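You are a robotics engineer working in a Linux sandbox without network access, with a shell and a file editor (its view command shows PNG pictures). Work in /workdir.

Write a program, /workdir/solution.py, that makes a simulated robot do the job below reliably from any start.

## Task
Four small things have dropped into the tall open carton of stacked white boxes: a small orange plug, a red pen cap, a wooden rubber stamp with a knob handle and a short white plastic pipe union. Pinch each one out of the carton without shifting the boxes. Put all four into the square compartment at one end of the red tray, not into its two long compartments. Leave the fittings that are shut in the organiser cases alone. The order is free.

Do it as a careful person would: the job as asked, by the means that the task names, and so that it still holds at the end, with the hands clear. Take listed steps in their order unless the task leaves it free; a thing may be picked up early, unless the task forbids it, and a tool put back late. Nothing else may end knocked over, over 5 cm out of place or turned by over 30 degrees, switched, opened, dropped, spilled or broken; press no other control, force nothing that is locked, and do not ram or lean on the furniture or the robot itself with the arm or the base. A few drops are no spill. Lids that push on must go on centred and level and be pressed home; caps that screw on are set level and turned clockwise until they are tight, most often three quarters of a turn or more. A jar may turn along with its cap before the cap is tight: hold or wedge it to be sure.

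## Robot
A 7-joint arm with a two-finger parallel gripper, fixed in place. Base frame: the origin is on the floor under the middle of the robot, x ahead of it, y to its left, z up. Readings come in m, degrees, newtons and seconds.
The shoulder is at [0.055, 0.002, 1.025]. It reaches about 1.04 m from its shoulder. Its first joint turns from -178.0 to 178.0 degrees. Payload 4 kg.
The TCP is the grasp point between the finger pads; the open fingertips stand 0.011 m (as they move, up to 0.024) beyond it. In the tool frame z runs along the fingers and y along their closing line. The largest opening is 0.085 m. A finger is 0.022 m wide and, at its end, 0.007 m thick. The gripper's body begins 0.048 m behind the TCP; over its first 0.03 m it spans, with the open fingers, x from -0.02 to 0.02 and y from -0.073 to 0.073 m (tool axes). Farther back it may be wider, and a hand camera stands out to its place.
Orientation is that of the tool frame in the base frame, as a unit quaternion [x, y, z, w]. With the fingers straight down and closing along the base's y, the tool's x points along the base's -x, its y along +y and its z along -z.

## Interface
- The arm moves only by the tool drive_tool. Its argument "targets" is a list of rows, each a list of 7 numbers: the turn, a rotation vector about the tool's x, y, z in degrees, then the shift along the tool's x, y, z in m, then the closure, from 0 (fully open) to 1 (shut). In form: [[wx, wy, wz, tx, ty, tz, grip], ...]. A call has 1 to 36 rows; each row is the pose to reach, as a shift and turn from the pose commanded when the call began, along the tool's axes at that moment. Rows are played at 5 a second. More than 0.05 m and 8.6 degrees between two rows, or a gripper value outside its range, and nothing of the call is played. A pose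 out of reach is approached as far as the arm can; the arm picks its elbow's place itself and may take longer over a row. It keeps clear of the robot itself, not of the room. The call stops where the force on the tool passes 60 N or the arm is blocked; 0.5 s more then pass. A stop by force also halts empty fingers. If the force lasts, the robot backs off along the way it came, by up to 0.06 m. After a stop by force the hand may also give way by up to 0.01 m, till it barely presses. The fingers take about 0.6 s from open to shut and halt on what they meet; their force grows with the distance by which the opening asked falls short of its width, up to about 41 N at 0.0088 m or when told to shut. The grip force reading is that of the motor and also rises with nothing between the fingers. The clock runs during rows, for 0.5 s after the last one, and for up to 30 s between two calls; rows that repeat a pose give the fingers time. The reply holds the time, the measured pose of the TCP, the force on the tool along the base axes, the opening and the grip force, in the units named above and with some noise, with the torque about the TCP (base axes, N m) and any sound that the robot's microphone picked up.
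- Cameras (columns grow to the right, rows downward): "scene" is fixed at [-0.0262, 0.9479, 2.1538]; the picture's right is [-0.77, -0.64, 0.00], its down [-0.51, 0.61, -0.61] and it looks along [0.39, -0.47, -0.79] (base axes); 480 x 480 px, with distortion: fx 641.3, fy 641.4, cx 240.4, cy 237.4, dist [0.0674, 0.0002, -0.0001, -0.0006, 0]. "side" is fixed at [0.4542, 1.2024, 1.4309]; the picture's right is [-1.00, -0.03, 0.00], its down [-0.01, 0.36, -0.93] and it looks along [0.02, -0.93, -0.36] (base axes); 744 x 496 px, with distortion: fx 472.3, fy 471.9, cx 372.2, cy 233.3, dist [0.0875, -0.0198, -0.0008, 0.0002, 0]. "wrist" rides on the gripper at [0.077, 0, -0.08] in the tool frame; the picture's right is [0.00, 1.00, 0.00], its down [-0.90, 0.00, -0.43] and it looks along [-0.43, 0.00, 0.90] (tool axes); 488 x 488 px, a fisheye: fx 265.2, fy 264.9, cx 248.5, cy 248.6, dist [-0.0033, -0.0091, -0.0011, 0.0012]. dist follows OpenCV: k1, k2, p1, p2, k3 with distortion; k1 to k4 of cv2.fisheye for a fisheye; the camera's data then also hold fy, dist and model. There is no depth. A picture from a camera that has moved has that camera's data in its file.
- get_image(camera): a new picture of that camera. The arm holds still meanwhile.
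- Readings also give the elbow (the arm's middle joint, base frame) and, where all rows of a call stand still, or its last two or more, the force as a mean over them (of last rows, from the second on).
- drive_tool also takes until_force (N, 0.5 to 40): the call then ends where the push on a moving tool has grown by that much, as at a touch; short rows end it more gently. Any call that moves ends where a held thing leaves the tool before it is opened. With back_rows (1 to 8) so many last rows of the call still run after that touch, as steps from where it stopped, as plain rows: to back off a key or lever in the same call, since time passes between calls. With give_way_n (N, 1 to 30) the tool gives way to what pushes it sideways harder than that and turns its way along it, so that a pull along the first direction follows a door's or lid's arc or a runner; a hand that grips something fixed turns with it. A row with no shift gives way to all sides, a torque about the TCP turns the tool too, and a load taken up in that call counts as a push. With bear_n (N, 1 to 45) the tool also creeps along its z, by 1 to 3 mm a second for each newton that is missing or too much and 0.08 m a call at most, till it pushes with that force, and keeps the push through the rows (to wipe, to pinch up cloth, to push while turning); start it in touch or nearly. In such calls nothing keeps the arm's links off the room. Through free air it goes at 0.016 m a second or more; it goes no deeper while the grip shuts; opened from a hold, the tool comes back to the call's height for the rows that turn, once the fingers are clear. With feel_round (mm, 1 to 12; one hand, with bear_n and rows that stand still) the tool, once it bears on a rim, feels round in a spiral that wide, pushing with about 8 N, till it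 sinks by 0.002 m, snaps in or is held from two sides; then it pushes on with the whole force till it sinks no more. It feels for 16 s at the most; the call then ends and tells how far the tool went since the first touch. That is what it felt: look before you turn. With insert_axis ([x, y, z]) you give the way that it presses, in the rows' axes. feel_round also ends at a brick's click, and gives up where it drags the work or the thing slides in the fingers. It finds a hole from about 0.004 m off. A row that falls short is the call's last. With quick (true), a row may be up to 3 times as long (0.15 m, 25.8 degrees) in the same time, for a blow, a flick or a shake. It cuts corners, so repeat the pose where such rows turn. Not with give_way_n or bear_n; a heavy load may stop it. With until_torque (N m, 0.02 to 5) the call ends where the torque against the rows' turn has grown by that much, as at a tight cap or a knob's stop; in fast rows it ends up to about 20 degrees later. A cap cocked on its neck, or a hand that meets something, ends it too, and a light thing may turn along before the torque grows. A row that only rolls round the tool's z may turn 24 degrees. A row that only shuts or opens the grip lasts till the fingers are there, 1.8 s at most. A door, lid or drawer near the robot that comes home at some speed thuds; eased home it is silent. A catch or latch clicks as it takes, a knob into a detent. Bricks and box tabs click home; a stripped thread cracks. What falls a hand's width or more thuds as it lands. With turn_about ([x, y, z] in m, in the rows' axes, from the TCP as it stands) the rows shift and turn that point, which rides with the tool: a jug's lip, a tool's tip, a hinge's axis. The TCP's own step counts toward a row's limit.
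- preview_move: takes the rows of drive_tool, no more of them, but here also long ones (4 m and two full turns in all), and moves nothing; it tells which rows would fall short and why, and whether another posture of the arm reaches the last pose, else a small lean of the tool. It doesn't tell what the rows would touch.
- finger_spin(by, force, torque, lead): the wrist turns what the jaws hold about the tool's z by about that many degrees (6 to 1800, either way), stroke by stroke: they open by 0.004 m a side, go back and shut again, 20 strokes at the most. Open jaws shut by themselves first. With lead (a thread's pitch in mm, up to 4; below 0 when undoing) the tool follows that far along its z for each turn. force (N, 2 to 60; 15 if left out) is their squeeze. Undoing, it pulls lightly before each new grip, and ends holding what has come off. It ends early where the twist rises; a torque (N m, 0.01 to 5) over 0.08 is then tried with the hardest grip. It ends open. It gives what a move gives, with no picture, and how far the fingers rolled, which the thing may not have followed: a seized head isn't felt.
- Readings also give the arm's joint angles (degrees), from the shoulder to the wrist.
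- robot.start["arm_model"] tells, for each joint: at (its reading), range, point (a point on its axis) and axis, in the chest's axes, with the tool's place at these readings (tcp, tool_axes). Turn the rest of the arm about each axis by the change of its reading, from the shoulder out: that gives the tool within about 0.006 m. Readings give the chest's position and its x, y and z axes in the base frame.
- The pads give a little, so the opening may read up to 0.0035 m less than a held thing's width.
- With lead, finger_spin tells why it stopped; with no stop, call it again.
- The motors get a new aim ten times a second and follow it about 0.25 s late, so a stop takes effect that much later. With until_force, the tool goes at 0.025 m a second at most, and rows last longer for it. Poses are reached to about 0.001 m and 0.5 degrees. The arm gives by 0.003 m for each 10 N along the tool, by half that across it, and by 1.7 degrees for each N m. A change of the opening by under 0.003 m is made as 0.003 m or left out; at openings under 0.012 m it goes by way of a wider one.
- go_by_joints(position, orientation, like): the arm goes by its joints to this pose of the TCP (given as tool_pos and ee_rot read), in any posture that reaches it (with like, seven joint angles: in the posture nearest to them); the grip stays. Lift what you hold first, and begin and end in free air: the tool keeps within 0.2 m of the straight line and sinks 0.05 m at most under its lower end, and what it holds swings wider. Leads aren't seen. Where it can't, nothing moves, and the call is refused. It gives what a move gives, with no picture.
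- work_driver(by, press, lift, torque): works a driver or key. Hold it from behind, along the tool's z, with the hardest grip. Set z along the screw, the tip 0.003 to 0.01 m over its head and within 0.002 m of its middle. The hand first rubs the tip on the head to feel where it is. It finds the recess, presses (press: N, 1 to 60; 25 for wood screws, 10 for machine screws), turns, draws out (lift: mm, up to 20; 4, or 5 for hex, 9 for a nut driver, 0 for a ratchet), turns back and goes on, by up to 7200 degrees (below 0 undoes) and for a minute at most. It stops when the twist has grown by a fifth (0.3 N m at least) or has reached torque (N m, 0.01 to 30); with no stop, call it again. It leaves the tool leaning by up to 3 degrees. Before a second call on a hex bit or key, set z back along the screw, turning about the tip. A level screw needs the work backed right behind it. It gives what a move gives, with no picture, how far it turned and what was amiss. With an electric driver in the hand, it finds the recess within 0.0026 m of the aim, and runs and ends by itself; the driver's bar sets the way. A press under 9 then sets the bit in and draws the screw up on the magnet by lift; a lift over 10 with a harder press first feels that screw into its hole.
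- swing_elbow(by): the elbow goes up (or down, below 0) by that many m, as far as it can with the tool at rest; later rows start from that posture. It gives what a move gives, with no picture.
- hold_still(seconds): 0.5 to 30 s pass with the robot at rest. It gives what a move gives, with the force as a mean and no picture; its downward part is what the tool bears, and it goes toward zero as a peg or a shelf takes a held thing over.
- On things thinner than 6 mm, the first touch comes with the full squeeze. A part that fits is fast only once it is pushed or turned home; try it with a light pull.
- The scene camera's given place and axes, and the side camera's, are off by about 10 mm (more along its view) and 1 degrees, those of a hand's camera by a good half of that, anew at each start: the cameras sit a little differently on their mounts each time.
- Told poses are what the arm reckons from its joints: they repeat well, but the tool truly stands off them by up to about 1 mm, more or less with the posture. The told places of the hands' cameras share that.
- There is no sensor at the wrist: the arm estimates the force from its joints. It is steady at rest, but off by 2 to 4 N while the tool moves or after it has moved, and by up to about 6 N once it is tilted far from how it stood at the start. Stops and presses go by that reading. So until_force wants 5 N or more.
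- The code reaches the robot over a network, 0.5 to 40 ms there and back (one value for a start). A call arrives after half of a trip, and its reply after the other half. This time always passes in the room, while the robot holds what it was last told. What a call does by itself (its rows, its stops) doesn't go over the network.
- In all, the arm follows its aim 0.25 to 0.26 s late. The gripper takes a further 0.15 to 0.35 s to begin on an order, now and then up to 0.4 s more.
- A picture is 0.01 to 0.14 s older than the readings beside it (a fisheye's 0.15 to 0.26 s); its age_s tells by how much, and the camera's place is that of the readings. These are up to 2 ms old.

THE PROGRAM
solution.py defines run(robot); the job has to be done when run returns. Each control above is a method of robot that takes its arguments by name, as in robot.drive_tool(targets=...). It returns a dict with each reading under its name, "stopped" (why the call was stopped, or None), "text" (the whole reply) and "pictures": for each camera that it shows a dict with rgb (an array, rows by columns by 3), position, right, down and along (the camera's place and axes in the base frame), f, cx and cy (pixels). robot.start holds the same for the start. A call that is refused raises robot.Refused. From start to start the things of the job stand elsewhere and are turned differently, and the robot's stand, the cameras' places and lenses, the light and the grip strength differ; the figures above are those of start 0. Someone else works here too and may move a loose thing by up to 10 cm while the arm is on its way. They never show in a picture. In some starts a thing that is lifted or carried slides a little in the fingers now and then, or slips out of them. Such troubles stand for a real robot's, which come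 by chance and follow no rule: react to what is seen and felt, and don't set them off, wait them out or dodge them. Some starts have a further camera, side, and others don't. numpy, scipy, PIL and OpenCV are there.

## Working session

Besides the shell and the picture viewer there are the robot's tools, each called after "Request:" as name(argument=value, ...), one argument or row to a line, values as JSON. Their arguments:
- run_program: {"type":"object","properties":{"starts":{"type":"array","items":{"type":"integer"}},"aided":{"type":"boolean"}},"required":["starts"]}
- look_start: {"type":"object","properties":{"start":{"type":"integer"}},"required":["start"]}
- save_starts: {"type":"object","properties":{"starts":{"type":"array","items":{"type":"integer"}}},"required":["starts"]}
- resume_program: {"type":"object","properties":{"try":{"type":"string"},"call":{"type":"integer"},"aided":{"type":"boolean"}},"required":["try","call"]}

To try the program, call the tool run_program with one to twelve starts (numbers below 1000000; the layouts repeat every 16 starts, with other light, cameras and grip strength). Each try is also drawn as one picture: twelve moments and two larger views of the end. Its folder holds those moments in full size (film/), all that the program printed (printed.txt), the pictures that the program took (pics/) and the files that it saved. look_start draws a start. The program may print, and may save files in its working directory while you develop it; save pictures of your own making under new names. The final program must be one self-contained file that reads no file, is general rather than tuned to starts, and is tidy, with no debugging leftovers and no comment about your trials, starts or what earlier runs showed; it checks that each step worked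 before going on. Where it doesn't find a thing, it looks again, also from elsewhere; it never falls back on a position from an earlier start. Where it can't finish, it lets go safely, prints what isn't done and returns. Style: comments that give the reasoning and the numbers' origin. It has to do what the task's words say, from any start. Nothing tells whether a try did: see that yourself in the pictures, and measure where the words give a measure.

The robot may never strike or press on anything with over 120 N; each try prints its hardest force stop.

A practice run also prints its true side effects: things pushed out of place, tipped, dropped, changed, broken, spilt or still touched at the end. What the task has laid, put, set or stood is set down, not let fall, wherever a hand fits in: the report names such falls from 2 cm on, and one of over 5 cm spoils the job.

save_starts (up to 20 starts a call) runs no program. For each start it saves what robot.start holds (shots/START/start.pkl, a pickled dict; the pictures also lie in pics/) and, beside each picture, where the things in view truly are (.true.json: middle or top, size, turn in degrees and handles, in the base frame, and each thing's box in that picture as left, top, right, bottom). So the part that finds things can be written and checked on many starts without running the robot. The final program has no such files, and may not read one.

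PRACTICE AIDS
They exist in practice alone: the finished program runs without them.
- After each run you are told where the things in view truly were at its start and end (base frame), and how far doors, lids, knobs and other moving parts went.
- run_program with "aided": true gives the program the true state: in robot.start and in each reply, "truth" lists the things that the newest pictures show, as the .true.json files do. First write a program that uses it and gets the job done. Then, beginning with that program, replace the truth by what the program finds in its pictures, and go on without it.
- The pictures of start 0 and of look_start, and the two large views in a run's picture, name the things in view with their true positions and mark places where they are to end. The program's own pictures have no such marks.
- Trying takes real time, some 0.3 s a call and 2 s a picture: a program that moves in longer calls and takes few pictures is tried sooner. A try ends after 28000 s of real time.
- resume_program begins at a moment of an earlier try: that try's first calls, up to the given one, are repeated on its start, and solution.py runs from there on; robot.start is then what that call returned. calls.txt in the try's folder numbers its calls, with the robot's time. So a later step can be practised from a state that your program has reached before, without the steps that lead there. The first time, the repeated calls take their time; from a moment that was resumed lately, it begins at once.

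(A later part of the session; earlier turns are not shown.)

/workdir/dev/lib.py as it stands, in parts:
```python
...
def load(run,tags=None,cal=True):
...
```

Request:
run_program(
  starts=[12,13,14,15,18,20],
  aided=true,
)

```text
start 12: the program ran to its end; ended at 413 s after 191 calls; force stops 0; side effects: stamp was dropped, not set down; picture: runs/008_start12/film.png
truly, at the start (base frame, m): pipe plug middle [0.7, -0.2, 1.163], turned -180.0 degrees; parts tray middle [0.71, 0.12, 0.926], turned 180.0 degrees; rubber stamp middle [0.535, -0.19, 1.192], turned -90.0 degrees; marker cap middle [0.6, -0.166, 1.174], turned -180.0 degrees; pipe union middle [0.726, -0.303, 1.193], turned 163.0 degrees; front tall carton flap middle [0.64, -0.082, 1.117], turned to 243.5 degrees (shut 0.0, open 190.0); hose kit box middle [0.565, -0.222, 1.108], turned 175.0 degrees; hose kit box middle [0.694, -0.233, 1.108], turned 175.0 degrees; right tall carton flap middle [0.474, -0.319, 1.117], turned to 262.0 degrees (shut 0.0, open 190.0); relay box middle [0.566, -0.32, 1.176], turned -176.0 degrees
truly, at the end (base frame, m): pipe plug middle [0.631, 0.157, 0.899], turned -83.0 degrees; parts tray middle [0.71, 0.119, 0.926], turned -180.0 degrees; rubber stamp middle [0.59, 0.108, 0.901], turned 151.0 degrees; marker cap middle [0.623, 0.077, 0.894], turned -148.0 degrees; pipe union middle [0.557, 0.12, 0.926], turned -153.0 degrees; front tall carton flap middle [0.64, -0.082, 1.117], turned to 243.6 degrees (shut 0.0, open 190.0); hose kit box middle [0.694, -0.233, 1.108], turned 175.0 degrees; hose kit box middle [0.565, -0.221, 1.108], turned 175.0 degrees; right taped organiser latch middle [0.991, 0.068, 0.969], turned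 to -0.0 degrees (shut 0.0, open 75.0); right flat organiser latch middle [0.97, 0.089, 0.892], turned to -0.0 degrees (shut 0.0, open 75.0); relay box middle [0.566, -0.32, 1.176], turned -176.0 degrees; hose barb middle [0.993, -0.058, 0.926], turned -161.0 degrees; level sender box middle [0.627, -0.346, 1.177], turned -171.0 degrees; drain plug middle [0.984, -0.11, 0.926], turned -163.0 degrees; tall carton middle [0.62, -0.332, 1.035], turned 180.0 degrees; solenoid box middle [0.642, -0.347, 1.218], turned -167.0 degrees
truly, parts that move: front tall carton flap turns from 0 (shut) to 190 (open) degrees: 243.5 at the start, 243.5 to 243.6 on the way, 243.6 at the end; right tall carton flap turns from 0 (shut) to 190 (open) degrees: 262 at the start, 262 to 262 on the way, 262 at the end; left tall carton flap turns from 0 (shut) to 190 (open) degrees: 256 at the start, 256 to 256 on the way, 256 at the end; back tall carton flap turns from 0 (shut) to 190 (open) degrees: 262 at the start, 262 to 262 on the way, 262 at the end; right taped organiser latch turns from 0 (shut) to 75 (open) degrees: -0 at the start, -0 to -0 on the way, -0 at the end; right flat organiser latch turns from 0 (shut) to 75 (open) degrees: -0 at the start, -0 to -0 on the way, -0 at the end
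the orange plug slipped; looking again
the red pen cap slipped; looking again
the rubber stamp slipped; looking again
the pipe union slipped; looking again
All four things are in the square compartment.

start 13: the program ran to its end; ended at 807 s after 349 calls; force stops 0; side effects: stamp was dropped, not set down; pipe union was dropped, not set down; picture: runs/008_start13/film.png
truly, at the start (base frame, m): pipe plug middle [0.636, 0.354, 1.163], turned -135.0 degrees; parts tray middle [0.434, 0.535, 0.926], turned 58.0 degrees; rubber stamp middle [0.498, 0.264, 1.192], turned 112.0 degrees; marker cap middle [0.542, 0.307, 1.174], turned -135.0 degrees; pipe union middle [0.716, 0.317, 1.193], turned -59.0 degrees; right tall carton flap middle [0.561, 0.11, 1.117], turned to 262.0 degrees (shut 0.0, open 190.0); hose kit box middle [0.556, 0.243, 1.108], turned -140.0 degrees; relay box middle [0.626, 0.174, 1.176], turned -131.0 degrees; diode box middle [0.629, 0.154, 1.212], turned -129.0 degrees; hose kit box middle [0.691, 0.081, 1.11], turned -140.0 degrees; breaker box middle [0.721, 0.052, 1.171], turned -140.0 degrees; level sender box middle [0.688, 0.199, 1.177], turned -126.0 degrees; tall carton middle [0.673, 0.204, 1.035], turned -135.0 degrees; lamp box middle [0.739, 0.063, 1.202], turned -53.0 degrees; solenoid box middle [0.699, 0.209, 1.218], turned -122.0 degrees; front tall carton flap middle [0.51, 0.394, 1.117], turned to 243.5 degrees (shut 0.0, open 190.0)
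truly, at the end (base frame, m): pipe plug middle [0.524, 0.649, 0.896], turned -150.0 degrees; parts tray middle [0.432, 0.536, 0.926], turned 58.0 degrees; rubber stamp middle [0.606, 0.618, 0.912], turned -28.0 degrees; marker cap middle [0.498, 0.626, 0.894], turned -105.0 degrees; pipe union middle [0.892, 0.218, 0.904], turned 127.0 degrees; front tall carton flap middle [0.514, 0.389, 1.114], turned to 249.2 degrees (shut 0.0, open 190.0); right taped organiser latch middle [0.653, 0.749, 0.969], turned to -0.0 degrees (shut 0.0, open 75.0); right flat organiser latch middle [0.623, 0.749, 0.892], turned to -0.0 degrees (shut 0.0, open 75.0); hose barb middle [0.743, 0.662, 0.926], turned -116.0 degrees; hose kit box middle [0.656, 0.326, 1.108], turned -140.0 degrees; drain plug middle [0.773, 0.618, 0.926], turned -118.0 degrees; hose kit box middle [0.556, 0.242, 1.108], turned -140.0 degrees; hex nut middle [0.751, 0.601, 0.87], turned -133.0 degrees; fuses box middle [0.651, 0.905, 0.871], turned -135.0 degrees
truly, parts that move: right tall carton flap turns from 0 (shut) to 190 (open) degrees: 262 at the start, 262 to 262 on the way, 262 at the end; front tall carton flap turns from 0 (shut) to 190 (open) degrees: 243.5 at the start, 243.5 to 249.2 on the way, 249.2 at the end; back tall carton flap turns from 0 (shut) to 190 (open) degrees: 262 at the start, 262 to 262 on the way, 262 at the end; left tall carton flap turns from 0 (shut) to 190 (open) degrees: 256 at the start, 256 to 256.1 on the way, 256.1 at the end; right grey organiser latch turns from 0 (shut) to 75 (open) degrees: -0 at the start, -0 to -0 on the way, -0 at the end; right taped organiser latch turns from 0 (shut) to 75 (open) degrees: -0 at the start, -0 to -0 on the way, -0 at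 the end; right flat organiser latch turns from 0 (shut) to 75 (open) degrees: -0 at the start, -0 to -0 on the way, -0 at the end; taped organiser lid turns from 0 (shut) to 115 (open) degrees: 2.3 at the start, 2.3 to 2.3 on the way, 2.3 at the end
the red pen cap slipped; looking again
the rubber stamp slipped; looking again
no clear grasp for the rubber stamp; looking again
no clear grasp for the rubber stamp; looking again
the pipe union has gone from its place; looking again
the pipe union slipped; looking again
the pipe union wasn't found; looking again
the pipe union wasn't found; looking again
no clear grasp for the rubber stamp; looking again
no clear grasp for the rubber stamp; looking again
no clear grasp for the rubber stamp; looking again
Not in the square compartment: rubber stamp, pipe union

start 14: the program ran to its end; ended at 756 s after 370 calls; force stops 0; side effects: marker/cap was dropped, not set down; picture: runs/008_start14/film.png
truly, at the start (base frame, m): pipe plug middle [0.601, 0.318, 1.163], turned -135.0 degrees; parts tray middle [0.382, 0.552, 0.926], turned -135.0 degrees; rubber stamp middle [0.477, 0.209, 1.192], turned -45.0 degrees; marker cap middle [0.506, 0.271, 1.174], turned -135.0 degrees; pipe union middle [0.688, 0.274, 1.193], turned 98.0 degrees; right tall carton flap middle [0.526, 0.075, 1.117], turned to 262.0 degrees (shut 0.0, open 190.0); hose kit box middle [0.521, 0.207, 1.108], turned -140.0 degrees; relay box middle [0.591, 0.138, 1.176], turned -131.0 degrees; diode box middle [0.594, 0.118, 1.212], turned -129.0 degrees; hose kit box middle [0.655, 0.046, 1.11], turned -140.0 degrees; breaker box middle [0.686, 0.017, 1.171], turned -140.0 degrees; level sender box middle [0.652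, 0.164, 1.177], turned -126.0 degrees; tall carton middle [0.638, 0.168, 1.035], turned -135.0 degrees; lamp box middle [0.703, 0.028, 1.202], turned -53.0 degrees; solenoid box middle [0.664, 0.173, 1.218], turned -122.0 degrees; front tall carton flap middle [0.475, 0.359, 1.117], turned to 243.5 degrees (shut 0.0, open 190.0)
truly, at the end (base frame, m): pipe plug middle [0.602, 0.321, 1.163], turned -137.0 degrees; parts tray middle [0.382, 0.552, 0.926], turned -135.0 degrees; rubber stamp middle [0.297, 0.5, 0.925], turned -56.0 degrees; marker cap middle [0.387, 0.398, 0.89], turned -43.0 degrees; pipe union middle [0.272, 0.471, 0.926], turned -89.0 degrees; front tall carton flap middle [0.475, 0.359, 1.117], turned to 243.7 degrees (shut 0.0, open 190.0); hose kit box middle [0.521, 0.207, 1.108], turned -140.0 degrees; hose kit box middle [0.622, 0.291, 1.108], turned -140.0 degrees; tall carton middle [0.638, 0.168, 1.035], turned -135.0 degrees; right flat organiser latch middle [0.587, 0.713, 0.892], turned to -0.0 degrees (shut 0.0, open 75.0); right taped organiser latch middle [0.617, 0.714, 0.969], turned to -0.0 degrees (shut 0.0, open 75.0); hose barb middle [0.755, 0.502, 0.874], turned -125.0 degrees; hose barb middle [0.708, 0.626, 0.926], turned -116.0 degrees; drain plug middle [0.738, 0.583, 0.926], turned -118.0 degrees; right tall carton flap middle [0.526, 0.075, 1.117], turned to 262.1 degrees (shut 0.0, open 190.0); relay box middle [0.591, 0.138, 1.176], turned -131.0 degrees
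truly, parts that move: right tall carton flap turns from 0 (shut) to 190 (open) degrees: 262 at the start, 262 to 262.1 on the way, 262.1 at the end; front tall carton flap turns from 0 (shut) to 190 (open) degrees: 243.5 at the start, 243.5 to 243.7 on the way, 243.7 at the end; left tall carton flap turns from 0 (shut) to 190 (open) degrees: 256 at the start, 256 to 256.1 on the way, 256.1 at the end; back tall carton flap turns from 0 (shut) to 190 (open) degrees: 262 at the start, 262 to 262 on the way, 262 at the end; right taped organiser latch turns from 0 (shut) to 75 (open) degrees: -0 at the start, -0 to -0 on the way, -0 at the end; right flat organiser latch turns from 0 (shut) to 75 (open) degrees: -0 at the start, -0 to -0 on the way, -0 at the end; right slim organiser latch turns from 0 (shut) to 75 (open) degrees: -0 at the start, -0 to -0 on the way, -0 at the end
row 1 steps farther than a row can; nothing moved; looking from elsewhere
the fingers didn't shut on the orange plug; looking again
the fingers didn't shut on the orange plug; looking again
the fingers didn't shut on the orange plug; looking again
the red pen cap slipped; looking again
no clear way for the hand; looking again
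no clear way for the hand; looking again
the fingers didn't shut on the orange plug; looking again
the fingers didn't shut on the orange plug; looking again
the fingers didn't shut on the orange plug; looking again
no clear way for the hand; looking again
the hand was stopped on its way down to the red pen cap; looking again
no clear way for the hand; looking again
no clear way for the hand; looking again
Not in the square compartment: red pen cap

start 15: the program ran to its end; ended at 293 s after 148 calls; force stops 0; side effects: none; picture: runs/008_start15/film.png
truly, at the start (base frame, m): pipe plug middle [0.636, 0.424, 1.163], turned -135.0 degrees; parts tray middle [0.417, 0.658, 0.926], turned -135.0 degrees; rubber stamp middle [0.513, 0.315, 1.192], turned -45.0 degrees; marker cap middle [0.542, 0.377, 1.174], turned -135.0 degrees; pipe union middle [0.701, 0.401, 1.193], turned -37.0 degrees; right tall carton flap middle [0.561, 0.181, 1.117], turned to 262.0 degrees (shut 0.0, open 190.0); diode box middle [0.629, 0.224, 1.212], turned -129.0 degrees; hose kit box middle [0.556, 0.313, 1.108], turned -140.0 degrees; relay box middle [0.626, 0.245, 1.176], turned -131.0 degrees; hose kit box middle [0.691, 0.152, 1.11], turned -140.0 degrees; lamp box middle [0.739, 0.134, 1.202], turned -53.0 degrees; level sender box middle [0.688, 0.27, 1.177], turned -126.0 degrees; tall carton middle [0.673, 0.274, 1.035], turned -135.0 degrees; solenoid box middle [0.699, 0.279, 1.218], turned -122.0 degrees; front tall carton flap middle [0.51, 0.465, 1.117], turned to 243.5 degrees (shut 0.0, open 190.0)
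truly, at the end (base frame, m): pipe plug middle [0.322, 0.638, 0.899], turned 54.0 degrees; parts tray middle [0.417, 0.658, 0.926], turned -135.0 degrees; rubber stamp middle [0.297, 0.592, 0.925], turned 43.0 degrees; marker cap middle [0.321, 0.566, 0.907], turned -118.0 degrees; pipe union middle [0.368, 0.587, 0.907], turned -139.0 degrees; front tall carton flap middle [0.51, 0.465, 1.117], turned to 243.6 degrees (shut 0.0, open 190.0); hose kit box middle [0.556, 0.313, 1.108], turned -140.0 degrees; hose kit box middle [0.656, 0.397, 1.108], turned -140.0 degrees; relay box middle [0.626, 0.245, 1.176], turned -131.0 degrees; right tall carton flap middle [0.561, 0.181, 1.117], turned to 262.0 degrees (shut 0.0, open 190.0); level sender box middle [0.688, 0.27, 1.177], turned -126.0 degrees; diode box middle [0.629, 0.224, 1.212], turned -129.0 degrees; tall carton middle [0.673, 0.274, 1.035], turned -135.0 degrees; solenoid box middle [0.699, 0.279, 1.218], turned -122.0 degrees; right taped organiser latch middle [0.653, 0.82, 0.969], turned to -0.0 degrees (shut 0.0, open 75.0); left tall carton flap middle [0.792, 0.374, 1.114], turned to 256.0 degrees (shut 0.0, open 190.0)
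truly, parts that move: right tall carton flap turns from 0 (shut) to 190 (open) degrees: 262 at the start, 262 to 262 on the way, 262 at the end; front tall carton flap turns from 0 (shut) to 190 (open) degrees: 243.5 at the start, 243.5 to 243.6 on the way, 243.6 at the end; left tall carton flap turns from 0 (shut) to 190 (open) degrees: 256 at the start, 256 to 256 on the way, 256 at the end; back tall carton flap turns from 0 (shut) to 190 (open) degrees: 262 at the start, 262 to 262 on the way, 262 at the end; right taped organiser latch turns from 0 (shut) to 75 (open) degrees: -0 at the start, -0 to -0 on the way, -0 at the end; right flat organiser latch turns from 0 (shut) to 75 (open) degrees: -0 at the start, -0 to -0 on the way, -0 at the end
the orange plug slipped; looking again
the pipe union slipped; looking again
All four things are in the square compartment.

start 18: the program ran to its end; ended at 655 s after 277 calls; force stops 0; side effects: none; picture: runs/008_start18/film.png
truly, at the start (base frame, m): pipe plug middle [0.65, -0.15, 1.163], turned -180.0 degrees; parts tray middle [0.642, 0.165, 0.926], turned -4.0 degrees; rubber stamp middle [0.494, -0.116, 1.192], turned -173.0 degrees; marker cap middle [0.55, -0.116, 1.174], turned -180.0 degrees; pipe union middle [0.672, -0.314, 1.196], turned -50.0 degrees; front tall carton flap middle [0.59, -0.032, 1.117], turned to 243.5 degrees (shut 0.0, open 190.0); hose kit box middle [0.515, -0.172, 1.108], turned 175.0 degrees; hose kit box middle [0.644, -0.183, 1.108], turned 175.0 degrees; right tall carton flap middle [0.424, -0.269, 1.117], turned to 262.0 degrees (shut 0.0, open 190.0); relay box middle [0.516, -0.27, 1.176], turned -176.0 degrees; diode box middle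 [0.503, -0.286, 1.212], turned -174.0 degrees; level sender box middle [0.577, -0.296, 1.177], turned -171.0 degrees; tall carton middle [0.57, -0.282, 1.035], turned -180.0 degrees
truly, at the end (base frame, m): pipe plug middle [0.804, 0.145, 0.896], turned -166.0 degrees; parts tray middle [0.642, 0.165, 0.926], turned -4.0 degrees; rubber stamp middle [0.745, 0.127, 0.925], turned 175.0 degrees; marker cap middle [0.728, 0.164, 0.894], turned -109.0 degrees; pipe union middle [0.776, 0.17, 0.915], turned 35.0 degrees; front tall carton flap middle [0.589, -0.032, 1.117], turned to 243.6 degrees (shut 0.0, open 190.0); right taped organiser latch middle [0.941, 0.118, 0.969], turned to -0.0 degrees (shut 0.0, open 75.0); right flat organiser latch middle [0.92, 0.139, 0.892], turned to -0.0 degrees (shut 0.0, open 75.0); hose barb middle [0.943, -0.008, 0.926], turned -161.0 degrees; hose kit box middle [0.644, -0.183, 1.108], turned 175.0 degrees; drain plug middle [0.934, -0.06, 0.926], turned -163.0 degrees; fuses box middle [1.05, 0.23, 0.871], turned 180.0 degrees; hex nut middle [0.906, -0.057, 0.87], turned -178.0 degrees; hose kit box middle [0.515, -0.172, 1.108], turned 175.0 degrees
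truly, parts that move: front tall carton flap turns from 0 (shut) to 190 (open) degrees: 243.5 at the start, 243.5 to 243.6 on the way, 243.6 at the end; right tall carton flap turns from 0 (shut) to 190 (open) degrees: 262 at the start, 262 to 262 on the way, 262 at the end; left tall carton flap turns from 0 (shut) to 190 (open) degrees: 256 at the start, 256 to 256.1 on the way, 256.1 at the end; back tall carton flap turns from 0 (shut) to 190 (open) degrees: 262 at the start, 262 to 262 on the way, 262 at the end; right grey organiser latch turns from 0 (shut) to 75 (open) degrees: -0 at the start, -0 to -0 on the way, -0 at the end; right scuffed organiser latch turns from 0 (shut) to 75 (open) degrees: -0 at the start, -0 to -0 on the way, -0 at the end; right taped organiser latch turns from 0 (shut) to 75 (open) degrees: -0 at the start, -0 to -0 on the way, -0 at the end; right flat organiser latch turns from 0 (shut) to 75 (open) degrees: -0 at the start, -0 to -0 on the way, -0 at the end
the orange plug slipped; looking again
the red pen cap slipped; looking again
the pipe union slipped; looking again
the pipe union has gone from its place; looking again
All four things are in the square compartment.

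start 20: the program ran to its end; ended at 399 s after 199 calls; force stops 0; side effects: none; picture: runs/008_start20/film.png
truly, at the start (base frame, m): pipe plug middle [0.636, 0.424, 1.163], turned -135.0 degrees; parts tray middle [0.417, 0.658, 0.926], turned -135.0 degrees; rubber stamp middle [0.506, 0.334, 1.192], turned 59.0 degrees; marker cap middle [0.542, 0.377, 1.174], turned -135.0 degrees; pipe union middle [0.744, 0.357, 1.193], turned -125.0 degrees; right tall carton flap middle [0.561, 0.181, 1.117], turned to 262.0 degrees (shut 0.0, open 190.0); diode box middle [0.629, 0.224, 1.212], turned -129.0 degrees; relay box middle [0.626, 0.245, 1.176], turned -131.0 degrees; hose kit box middle [0.556, 0.313, 1.108], turned -140.0 degrees; hose kit box middle [0.691, 0.152, 1.11], turned -140.0 degrees; breaker box middle [0.721, 0.123, 1.171], turned -140.0 degrees; lamp box middle [0.739, 0.134, 1.202], turned -53.0 degrees; level sender box middle [0.688, 0.27, 1.177], turned -126.0 degrees; tall carton middle [0.673, 0.274, 1.035], turned -135.0 degrees; solenoid box middle [0.699, 0.279, 1.218], turned -122.0 degrees; front tall carton flap middle [0.51, 0.465, 1.117], turned to 243.5 degrees (shut 0.0, open 190.0)
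truly, at the end (base frame, m): pipe plug middle [0.345, 0.6, 0.896], turned -113.0 degrees; parts tray middle [0.417, 0.658, 0.926], turned -135.0 degrees; rubber stamp middle [0.345, 0.549, 0.925], turned 34.0 degrees; marker cap middle [0.316, 0.565, 0.894], turned -36.0 degrees; pipe union middle [0.294, 0.592, 0.926], turned -9.0 degrees; front tall carton flap middle [0.51, 0.465, 1.117], turned to 243.7 degrees (shut 0.0, open 190.0); hose kit box middle [0.656, 0.397, 1.108], turned -140.0 degrees; hose kit box middle [0.556, 0.313, 1.108], turned -140.0 degrees; right taped organiser latch middle [0.653, 0.82, 0.969], turned to -0.0 degrees (shut 0.0, open 75.0); relay box middle [0.626, 0.245, 1.176], turned -131.0 degrees; right flat organiser latch middle [0.623, 0.819, 0.892], turned to -0.0 degrees (shut 0.0, open 75.0); level sender box middle [0.688, 0.27, 1.177], turned -126.0 degrees; tall carton middle [0.673, 0.274, 1.035], turned -135.0 degrees; solenoid box middle [0.699, 0.279, 1.218], turned -122.0 degrees; diode box middle [0.629, 0.224, 1.212], turned -129.0 degrees; hose barb middle [0.743, 0.732, 0.926], turned -116.0 degrees
truly, parts that move: right tall carton flap turns from 0 (shut) to 190 (open) degrees: 262 at the start, 262 to 262 on the way, 262 at the end; front tall carton flap turns from 0 (shut) to 190 (open) degrees: 243.5 at the start, 243.5 to 243.7 on the way, 243.7 at the end; back tall carton flap turns from 0 (shut) to 190 (open) degrees: 262 at the start, 262 to 262 on the way, 262 at the end; left tall carton flap turns from 0 (shut) to 190 (open) degrees: 256 at the start, 256 to 256.1 on the way, 256.1 at the end; right taped organiser latch turns from 0 (shut) to 75 (open) degrees: -0 at the start, -0 to -0 on the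 way, -0 at the end; right flat organiser latch turns from 0 (shut) to 75 (open) degrees: -0 at the start, -0 to -0 on the way, -0 at the end
the red pen cap slipped; looking again
the rubber stamp slipped; looking again
the rubber stamp slipped; looking again
the pipe union has gone from its place; looking again
All four things are in the square compartment.
```

```bash
cd /workdir; cat > dev/lg.sh <<'E'
#!/bin/sh
# compact log: lg.sh RUN FROM TO
awk -v a=$2 -v b=$3 '/^[0-9]/{n=$1} n>=a&&n<=b' /workdir/runs/$1/log.txt | grep -v -E 'settle.* fit (-|0\.[01]|0\.2[0-4])|tour go|picture [0-9]+ .*tour' | sed -E 's/drive_tool //; s/ +/ /g; s/; the commanded.*//; s/ [0-9.]+s$//' | cut -c1-${4:-170}
E
chmod +x dev/lg.sh; for s in 12 13 14 15 18 20; do tail -1 runs/008_start$s/log.txt; grep '#### drop' runs/008_start$s/log.txt; done; dev/lg.sh 008_start14 0 22; dev/lg.sh 008_start14 50 100
```

```text
real 721 cpu 98 MB 433
#### drop red pen cap square [0.616  0.1198 1.1272]
#### drop rubber stamp square [0.5497 0.1496 1.231 ]
#### drop pipe union transit [ 0.6599 -0.1272  1.3037]
real 1493 cpu 254 MB 435
#### drop red pen cap square [0.4955 0.6227 1.0147]
#### drop rubber stamp transit [0.5067 0.5063 1.3014]
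#### drop pipe union transit [0.5691 0.4755 1.3025]
real 1396 cpu 193 MB 484
#### drop red pen cap transit [0.4018 0.3633 1.259 ]
real 542 cpu 57 MB 429
#### drop orange plug transit [0.4136 0.5553 1.2625]
#### drop rubber stamp square [0.2996 0.5893 1.0227]
#### drop pipe union square [0.3554 0.5607 1.0247]
real 1207 cpu 216 MB 463
#### drop orange plug square [0.791  0.1543 0.9996]
#### drop red pen cap transit [0.6956 0.0912 1.2645]
#### drop pipe union transit [ 0.6912 -0.1539  1.3045]
real 722 cpu 59 MB 445
#### drop red pen cap square [0.3115 0.5564 1.0128]
#### drop rubber stamp lift [0.505  0.3351 1.3005]
1 survey 4 t 1.4 [0.374, 0.0064, 1.2397] F [-0.8, -0.2, 0.5] w 0.0851 0.1 q [102, -6, 93, 70, 6, 109, 173] 
2 survey 16 t 5.1 [0.3998, 0.0076, 1.3499] F [-1.4, 0.7, 0.6] w 0.0851 0.1 q [47, -17, 23, 72, 19, 91, 74] 
3 picture 0 survey tray_bearing
4 survey sweep go_by_joints 0 t 9.6 [0.2358, 0.3141, 1.3798] F [-0.7, -1.5, -0.3] w 0.0851 0.1 q [59, -14, -1, 70, -1, 83, 1] 
5 survey sweep 4 t 10.9 [0.2358, 0.3139, 1.38] F [-0.7, -1.5, -0.2] w 0.0851 0.0 q [59, -14, -1, 70, -1, 83, 1] 
6 picture 1 survey sweep
7 survey sweep 8 t 13.5 [0.1155, 0.3458, 1.4049] F [-1.2, -1.8, -0.8] w 0.0851 0.0 q [58, -22, -8, 77, -14, 74, 11] 
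8 picture 2 survey sweep
9 survey sweep 11 t 14.3 [0.1155, 0.3459, 1.4048] F [-1.3, -1.9, -0.6] w 0.0851 0.0 q [58, -22, -8, 77, -14, 74, 11] joints allow a turn about the tool's z of: [10.0, 0.0
10 picture 3 survey sweep
11 survey sweep 9 t 15.3 [0.1359, 0.3628, 1.3989] F [-0.9, -1.3, -0.4] w 0.0851 0.0 q [61, -17, -7, 73, -10, 75, 22] joints allow a turn about the tool's z of: [0.0, -200
12 picture 4 survey sweep
13 survey sweep 16 t 19.0 [0.3365, 0.3163, 1.3848] F [-1.4, -0.2, -0.2] w 0.0851 0.1 q [38, -7, -8, 64, -3, 81, -43] 
14 picture 5 survey sweep
15 survey sweep 12 t 22.0 [0.3872, 0.1234, 1.3803] F [-0.7, 0.0, -0.8] w 0.0851 0.1 q [31, -17, 5, 73, 5, 81, -34] 
16 picture 6 survey sweep
17 survey sweep 11 t 24.8 [0.3242, 0.229, 1.404] F [-1.6, -0.1, -0.2] w 0.0851 0.1 q [48, -22, 2, 77, 5, 72, -4] 
18 picture 7 survey sweep
 calibrate [ 0.0025 0.006 -0.0065] 17
 best_fit [0.3851 0.551 0.9684] 0.66
 best_fit [0.6358 0.1705 1.1889] 0.40
## row 1 steps farther than a row can; nothing moved; looking from elsewhere
63 survey sweep 16 t 78.0 [0.3189, 0.2435, 1.3053] F [0.6, -1.1, 0.3] w 0.0851 0.1 q [109, 34, 145, 74, -54, 118, 20] joints allow a turn about the tool's z of: [190.0, 0
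64 survey sweep swing_elbow 0 t 78.8 [0.3189, 0.2435, 1.3053] F [0.7, -1.0, 0.3] w 0.0851 0.1 q [109, 34, 145, 74, -54, 118, 20] 
65 picture 24 survey sweep
66 survey sweep 20 t 79.6 [0.3189, 0.2435, 1.3053] F [0.6, -1.0, 0.3] w 0.0851 0.1 q [109, 34, 145, 74, -54, 118, 20] joints allow a turn about the tool's z of: [190.0, 0
67 survey sweep swing_elbow 0 t 80.4 [0.3189, 0.2435, 1.3053] F [0.7, -0.9, 0.4] w 0.0851 0.0 q [109, 34, 145, 74, -54, 118, 20] 
68 picture 25 survey sweep
69 survey sweep 26 t 81.2 [0.3189, 0.2435, 1.3053] F [0.6, -1.0, 0.3] w 0.0851 0.0 q [109, 34, 145, 74, -54, 118, 20] joints allow a turn about the tool's z of: [190.0, 0
70 survey sweep swing_elbow 0 t 82.0 [0.3189, 0.2435, 1.3053] F [0.8, -0.9, 0.4] w 0.0851 0.0 q [109, 34, 145, 74, -54, 118, 20] 
71 picture 26 survey sweep
72 survey sweep 23 t 82.8 [0.3189, 0.2435, 1.3053] F [0.7, -1.0, 0.4] w 0.0851 0.1 q [109, 34, 145, 74, -54, 118, 20] joints allow a turn about the tool's z of: [190.0, 0
73 survey sweep swing_elbow 0 t 83.6 [0.3189, 0.2435, 1.3053] F [0.7, -1.1, 0.3] w 0.0851 0.0 q [109, 34, 145, 74, -54, 118, 20] 
74 picture 27 survey sweep
75 survey sweep 14 t 84.4 [0.3189, 0.2435, 1.3053] F [0.8, -1.0, 0.3] w 0.0851 0.0 q [109, 34, 145, 74, -54, 118, 20] joints allow a turn about the tool's z of: [190.0, 0
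76 survey sweep swing_elbow 0 t 85.2 [0.3189, 0.2435, 1.3053] F [0.6, -1.0, 0.3] w 0.0851 0.1 q [109, 34, 145, 74, -54, 118, 20] 
77 picture 28 survey sweep
78 survey sweep 6 t 86.0 [0.3189, 0.2435, 1.3053] F [0.8, -0.9, 0.3] w 0.0851 0.0 q [109, 34, 145, 74, -54, 118, 20] joints allow a turn about the tool's z of: [190.0, 0.
79 survey sweep swing_elbow 0 t 86.8 [0.3189, 0.2435, 1.3053] F [0.7, -0.8, 0.3] w 0.0851 0.1 q [109, 34, 145, 74, -54, 118, 20] 
80 picture 29 survey sweep
81 survey sweep 13 t 87.6 [0.3189, 0.2435, 1.3053] F [0.8, -1.0, 0.2] w 0.0851 0.0 q [109, 34, 145, 74, -54, 118, 20] joints allow a turn about the tool's z of: [190.0, 0
82 survey sweep swing_elbow 0 t 88.4 [0.3189, 0.2435, 1.3053] F [0.7, -1.0, 0.2] w 0.0851 0.1 q [109, 34, 145, 74, -54, 118, 20] 
83 picture 30 survey sweep
 calibrate [0. 0. 0.] 0
 best_fit [0.3923 0.5526 0.9611] 0.68
 best_fit [0.6442 0.1682 1.1816] 0.59
```

```bash
cd /workdir; sed -n '1,200p' runs/008_start14/log.txt | awk '/^[0-9]/{n=$1} n>=19&&n<=63' | grep -v picture | sed -E 's/drive_tool //; s/survey inspect tour go//; s/F \[[^]]*\] w [0-9.]+ [0-9.]+//' | cut -c1-190; grep -c "joints allow" runs/00[678]*/log.txt | tr '\n' ' '; cd dev; cat > t.py <<'E'
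import pickle
D=pickle.load(open('/workdir/runs/008_start14/log.pkl','rb'))
for i in (3,24):print(D['log'][i]['state']['text'],D['log'][i]['state'].keys())
E
python t.py
```

```text
19  12  t 35.1 [0.3824, 0.3029, 1.3677]  q [176, -12, 96, 53, 43, 102, 7]  joints allow a turn about the tool's z of: [180.0, -170.0]
21  14  t 35.9 [0.3834, 0.3029, 1.367]  q [175, -13, 92, 53, 45, 103, 5]  joints allow a turn about the tool's z of: [180.0, -170.0]
23  14  t 36.7 [0.3863, 0.3024, 1.3683]  q [175, -14, 90, 53, 48, 103, 3]  joints allow a turn about the tool's z of: [180.0, -170.0]
25  12  t 38.5 [0.4959, 0.2587, 1.3574]  q [176, -23, 97, 43, 50, 103, 13]  joints allow a turn about the tool's z of: [190.0, -160.0]
26  swing_elbow 0  t 39.3 [0.4955, 0.2588, 1.3577]  q [176, -23, 97, 43, 50, 103, 13] 
28  12  t 40.6 [0.5318, 0.2207, 1.3545]  q [176, -26, 98, 36, 53, 107, 2]  joints allow a turn about the tool's z of: [170.0, -170.0]
29  swing_elbow 0  t 41.5 [0.5317, 0.2209, 1.3543]  q [176, -26, 98, 36, 53, 107, 2] 
31  10  t 44.0 [0.5239, 0.0582, 1.3497]  q [119, -34, 63, 57, 34, 92, 9] 
32  swing_elbow 0  t 46.6 [0.5239, 0.0585, 1.3498]  q [111, -12, 107, 58, -14, 88, 38] 
34  14  t 50.0 [0.5801, 0.0022, 1.3484]  q [155, -27, 134, 23, 13, 110, -40] 
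36  9  t 52.4 [0.6357, 0.0592, 1.3483]  q [161, -32, 127, 20, 18, 104, -6] 
38  13  t 55.6 [0.4677, -0.054, 1.3502]  q [96, 3, 132, 62, -33, 98, -17] 
40  9  t 58.0 [0.4119, 0.0588, 1.349]  q [104, 31, 158, 81, -49, 96, 9] 
41  swing_elbow 0  t 58.8 [0.412, 0.0586, 1.349]  q [104, 31, 158, 81, -49, 96, 9] 
43  14  t 62.2 [0.4118, 0.1146, 1.3492]  q [104, 27, 154, 81, -58, 103, 80] 
44  swing_elbow 0  t 63.0 [0.4117, 0.1146, 1.3492]  q [104, 27, 154, 81, -58, 103, 80] 
46  8  t 65.2 [0.4683, 0.2264, 1.3483]  q [90, 38, 134, 60, -54, 102, 37] 
47  swing_elbow 0  t 67.2 [0.4682, 0.2261, 1.3486]  q [107, 23, 112, 60, -22, 88, 20] 
49  11  t 70.1 [0.3186, 0.2438, 1.3052]  q [109, 34, 145, 74, -54, 118, 20]  joints allow a turn about the tool's z of: [190.0, 0.0]
50  swing_elbow 0  t 70.9 [0.3189, 0.2435, 1.3053]  q [109, 34, 145, 74, -54, 118, 20] 
52  15  t 71.7 [0.3189, 0.2435, 1.3053]  q [109, 34, 145, 74, -54, 118, 20]  joints allow a turn about the tool's z of: [190.0, 0.0]
53  swing_elbow 0  t 72.5 [0.3189, 0.2435, 1.3053]  q [109, 34, 145, 74, -54, 118, 20] 
55  23  t 73.3 [0.3189, 0.2435, 1.3053]  q [109, 34, 145, 74, -54, 118, 20]  joints allow a turn about the tool's z of: [190.0, 0.0]
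56  swing_elbow 0  t 74.1 [0.3189, 0.2435, 1.3053]  q [109, 34, 145, 74, -54, 118, 20] 
58  15  t 74.9 [0.3189, 0.2435, 1.3053]  q [109, 34, 145, 74, -54, 118, 20]  joints allow a turn about the tool's z of: [190.0, 0.0]
59  swing_elbow 0  t 75.7 [0.3189, 0.2435, 1.3053]  q [109, 34, 145, 74, -54, 118, 20] 
61  1  t 76.5 [0.3189, 0.2435, 1.3053]  q [109, 34, 145, 74, -54, 118, 20]  joints allow a turn about the tool's z of: [190.0, 0.0]
62  10  t 77.2 [0.3189, 0.2435, 1.3053]  q [109, 34, 145, 74, -54, 118, 20]  joints allow a turn about the tool's z of: [190.0, 0.0]
## row 1 steps farther than a row can; nothing moved; looking from elsewhere
63 survey sweep 16  t 78.0 [0.3189, 0.2435, 1.3053]  q [109, 34, 145, 74, -54, 118, 20]  joints allow a turn about the tool's z of: [190.0, 0.0]
runs/006_start0/log.txt:1 runs/006_start10/log.txt:2 runs/006_start11/log.txt:2 runs/006_start5/log.txt:0 runs/007_start17/log.txt:1 runs/007_start18/log.txt:0 runs/007_start19/log.txt:1 runs/007_start20/log.txt:4 runs/007_start22/log.txt:3 runs/007_start23/log.txt:0 runs/007_start24/log.txt:3 runs/007_start25/log.txt:0 runs/008_start12/log.txt:0 runs/008_start13/log.txt:3 runs/008_start14/log.txt:20 runs/008_start15/log.txt:4 runs/008_start18/log.txt:0 runs/008_start20/log.txt:4 time_s: 14.3
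tool_pos: [0.1155, 0.3459, 1.4048]
ee_rot: [0.684, 0.582, 0.337, -0.283]
wrist_force: [-1.3, -1.9, -0.6]
wrist_torque: [0.34, 0.05, -0.34]
gripper_width: 0.0851
grip_force: 0.0
joint angles: [58.4, -21.8, -7.7, 76.8, -14.0, 73.5, 11.3]
elbow: [-0.0181, -0.1371, 1.415]
out of reach, approached as far as the arm can: row 1 (row 1: the arm would meet the robot's body; short by 0.016 m and 6.0 degrees)
joints allow a turn about the tool's z of: [10.0, 0.0]
chest position: [-0.0001, 0.0001, 1.0249]
chest axes: [[1.0, 0.0, 0.0], [0.0, 1.0, 0.0], [0.0, 0.0, 1.0]] dict_keys(['stopped', 'text', 'time_s', 'tool_pos', 'ee_rot', 'wrist_force', 'wrist_torque', 'gripper_width', 'grip_force', 'joint angles', 'elbow', 'out of reach, approached as far as the arm can', "joints allow a turn about the tool's z of", 'chest position', 'chest axes'])
time_s: 78.8
tool_pos: [0.3189, 0.2435, 1.3053]
ee_rot: [0.966, 0.111, 0.189, -0.138]
wrist_force: [0.7, -1.0, 0.3]
wrist_torque: [0.24, 0.19, -0.06]
gripper_width: 0.0851
grip_force: 0.1
joint angles: [108.9, 34.3, 145.1, 73.6, -53.9, 117.6, 19.6]
elbow: [-0.0019, 0.233, 1.37]
out of reach, approached as far as the arm can: row 1
chest position: [-0.0001, 0.0001, 1.0249]
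chest axes: [[1.0, 0.0, 0.0], [0.0, 1.0, 0.0], [0.0, 0.0, 1.0]] dict_keys(['stopped', 'text', 'time_s', 'tool_pos', 'ee_rot', 'wrist_force', 'wrist_torque', 'gripper_width', 'grip_force', 'joint angles', 'elbow', 'out of reach, approached as far as the arm can', 'chest position', 'chest axes'])
```

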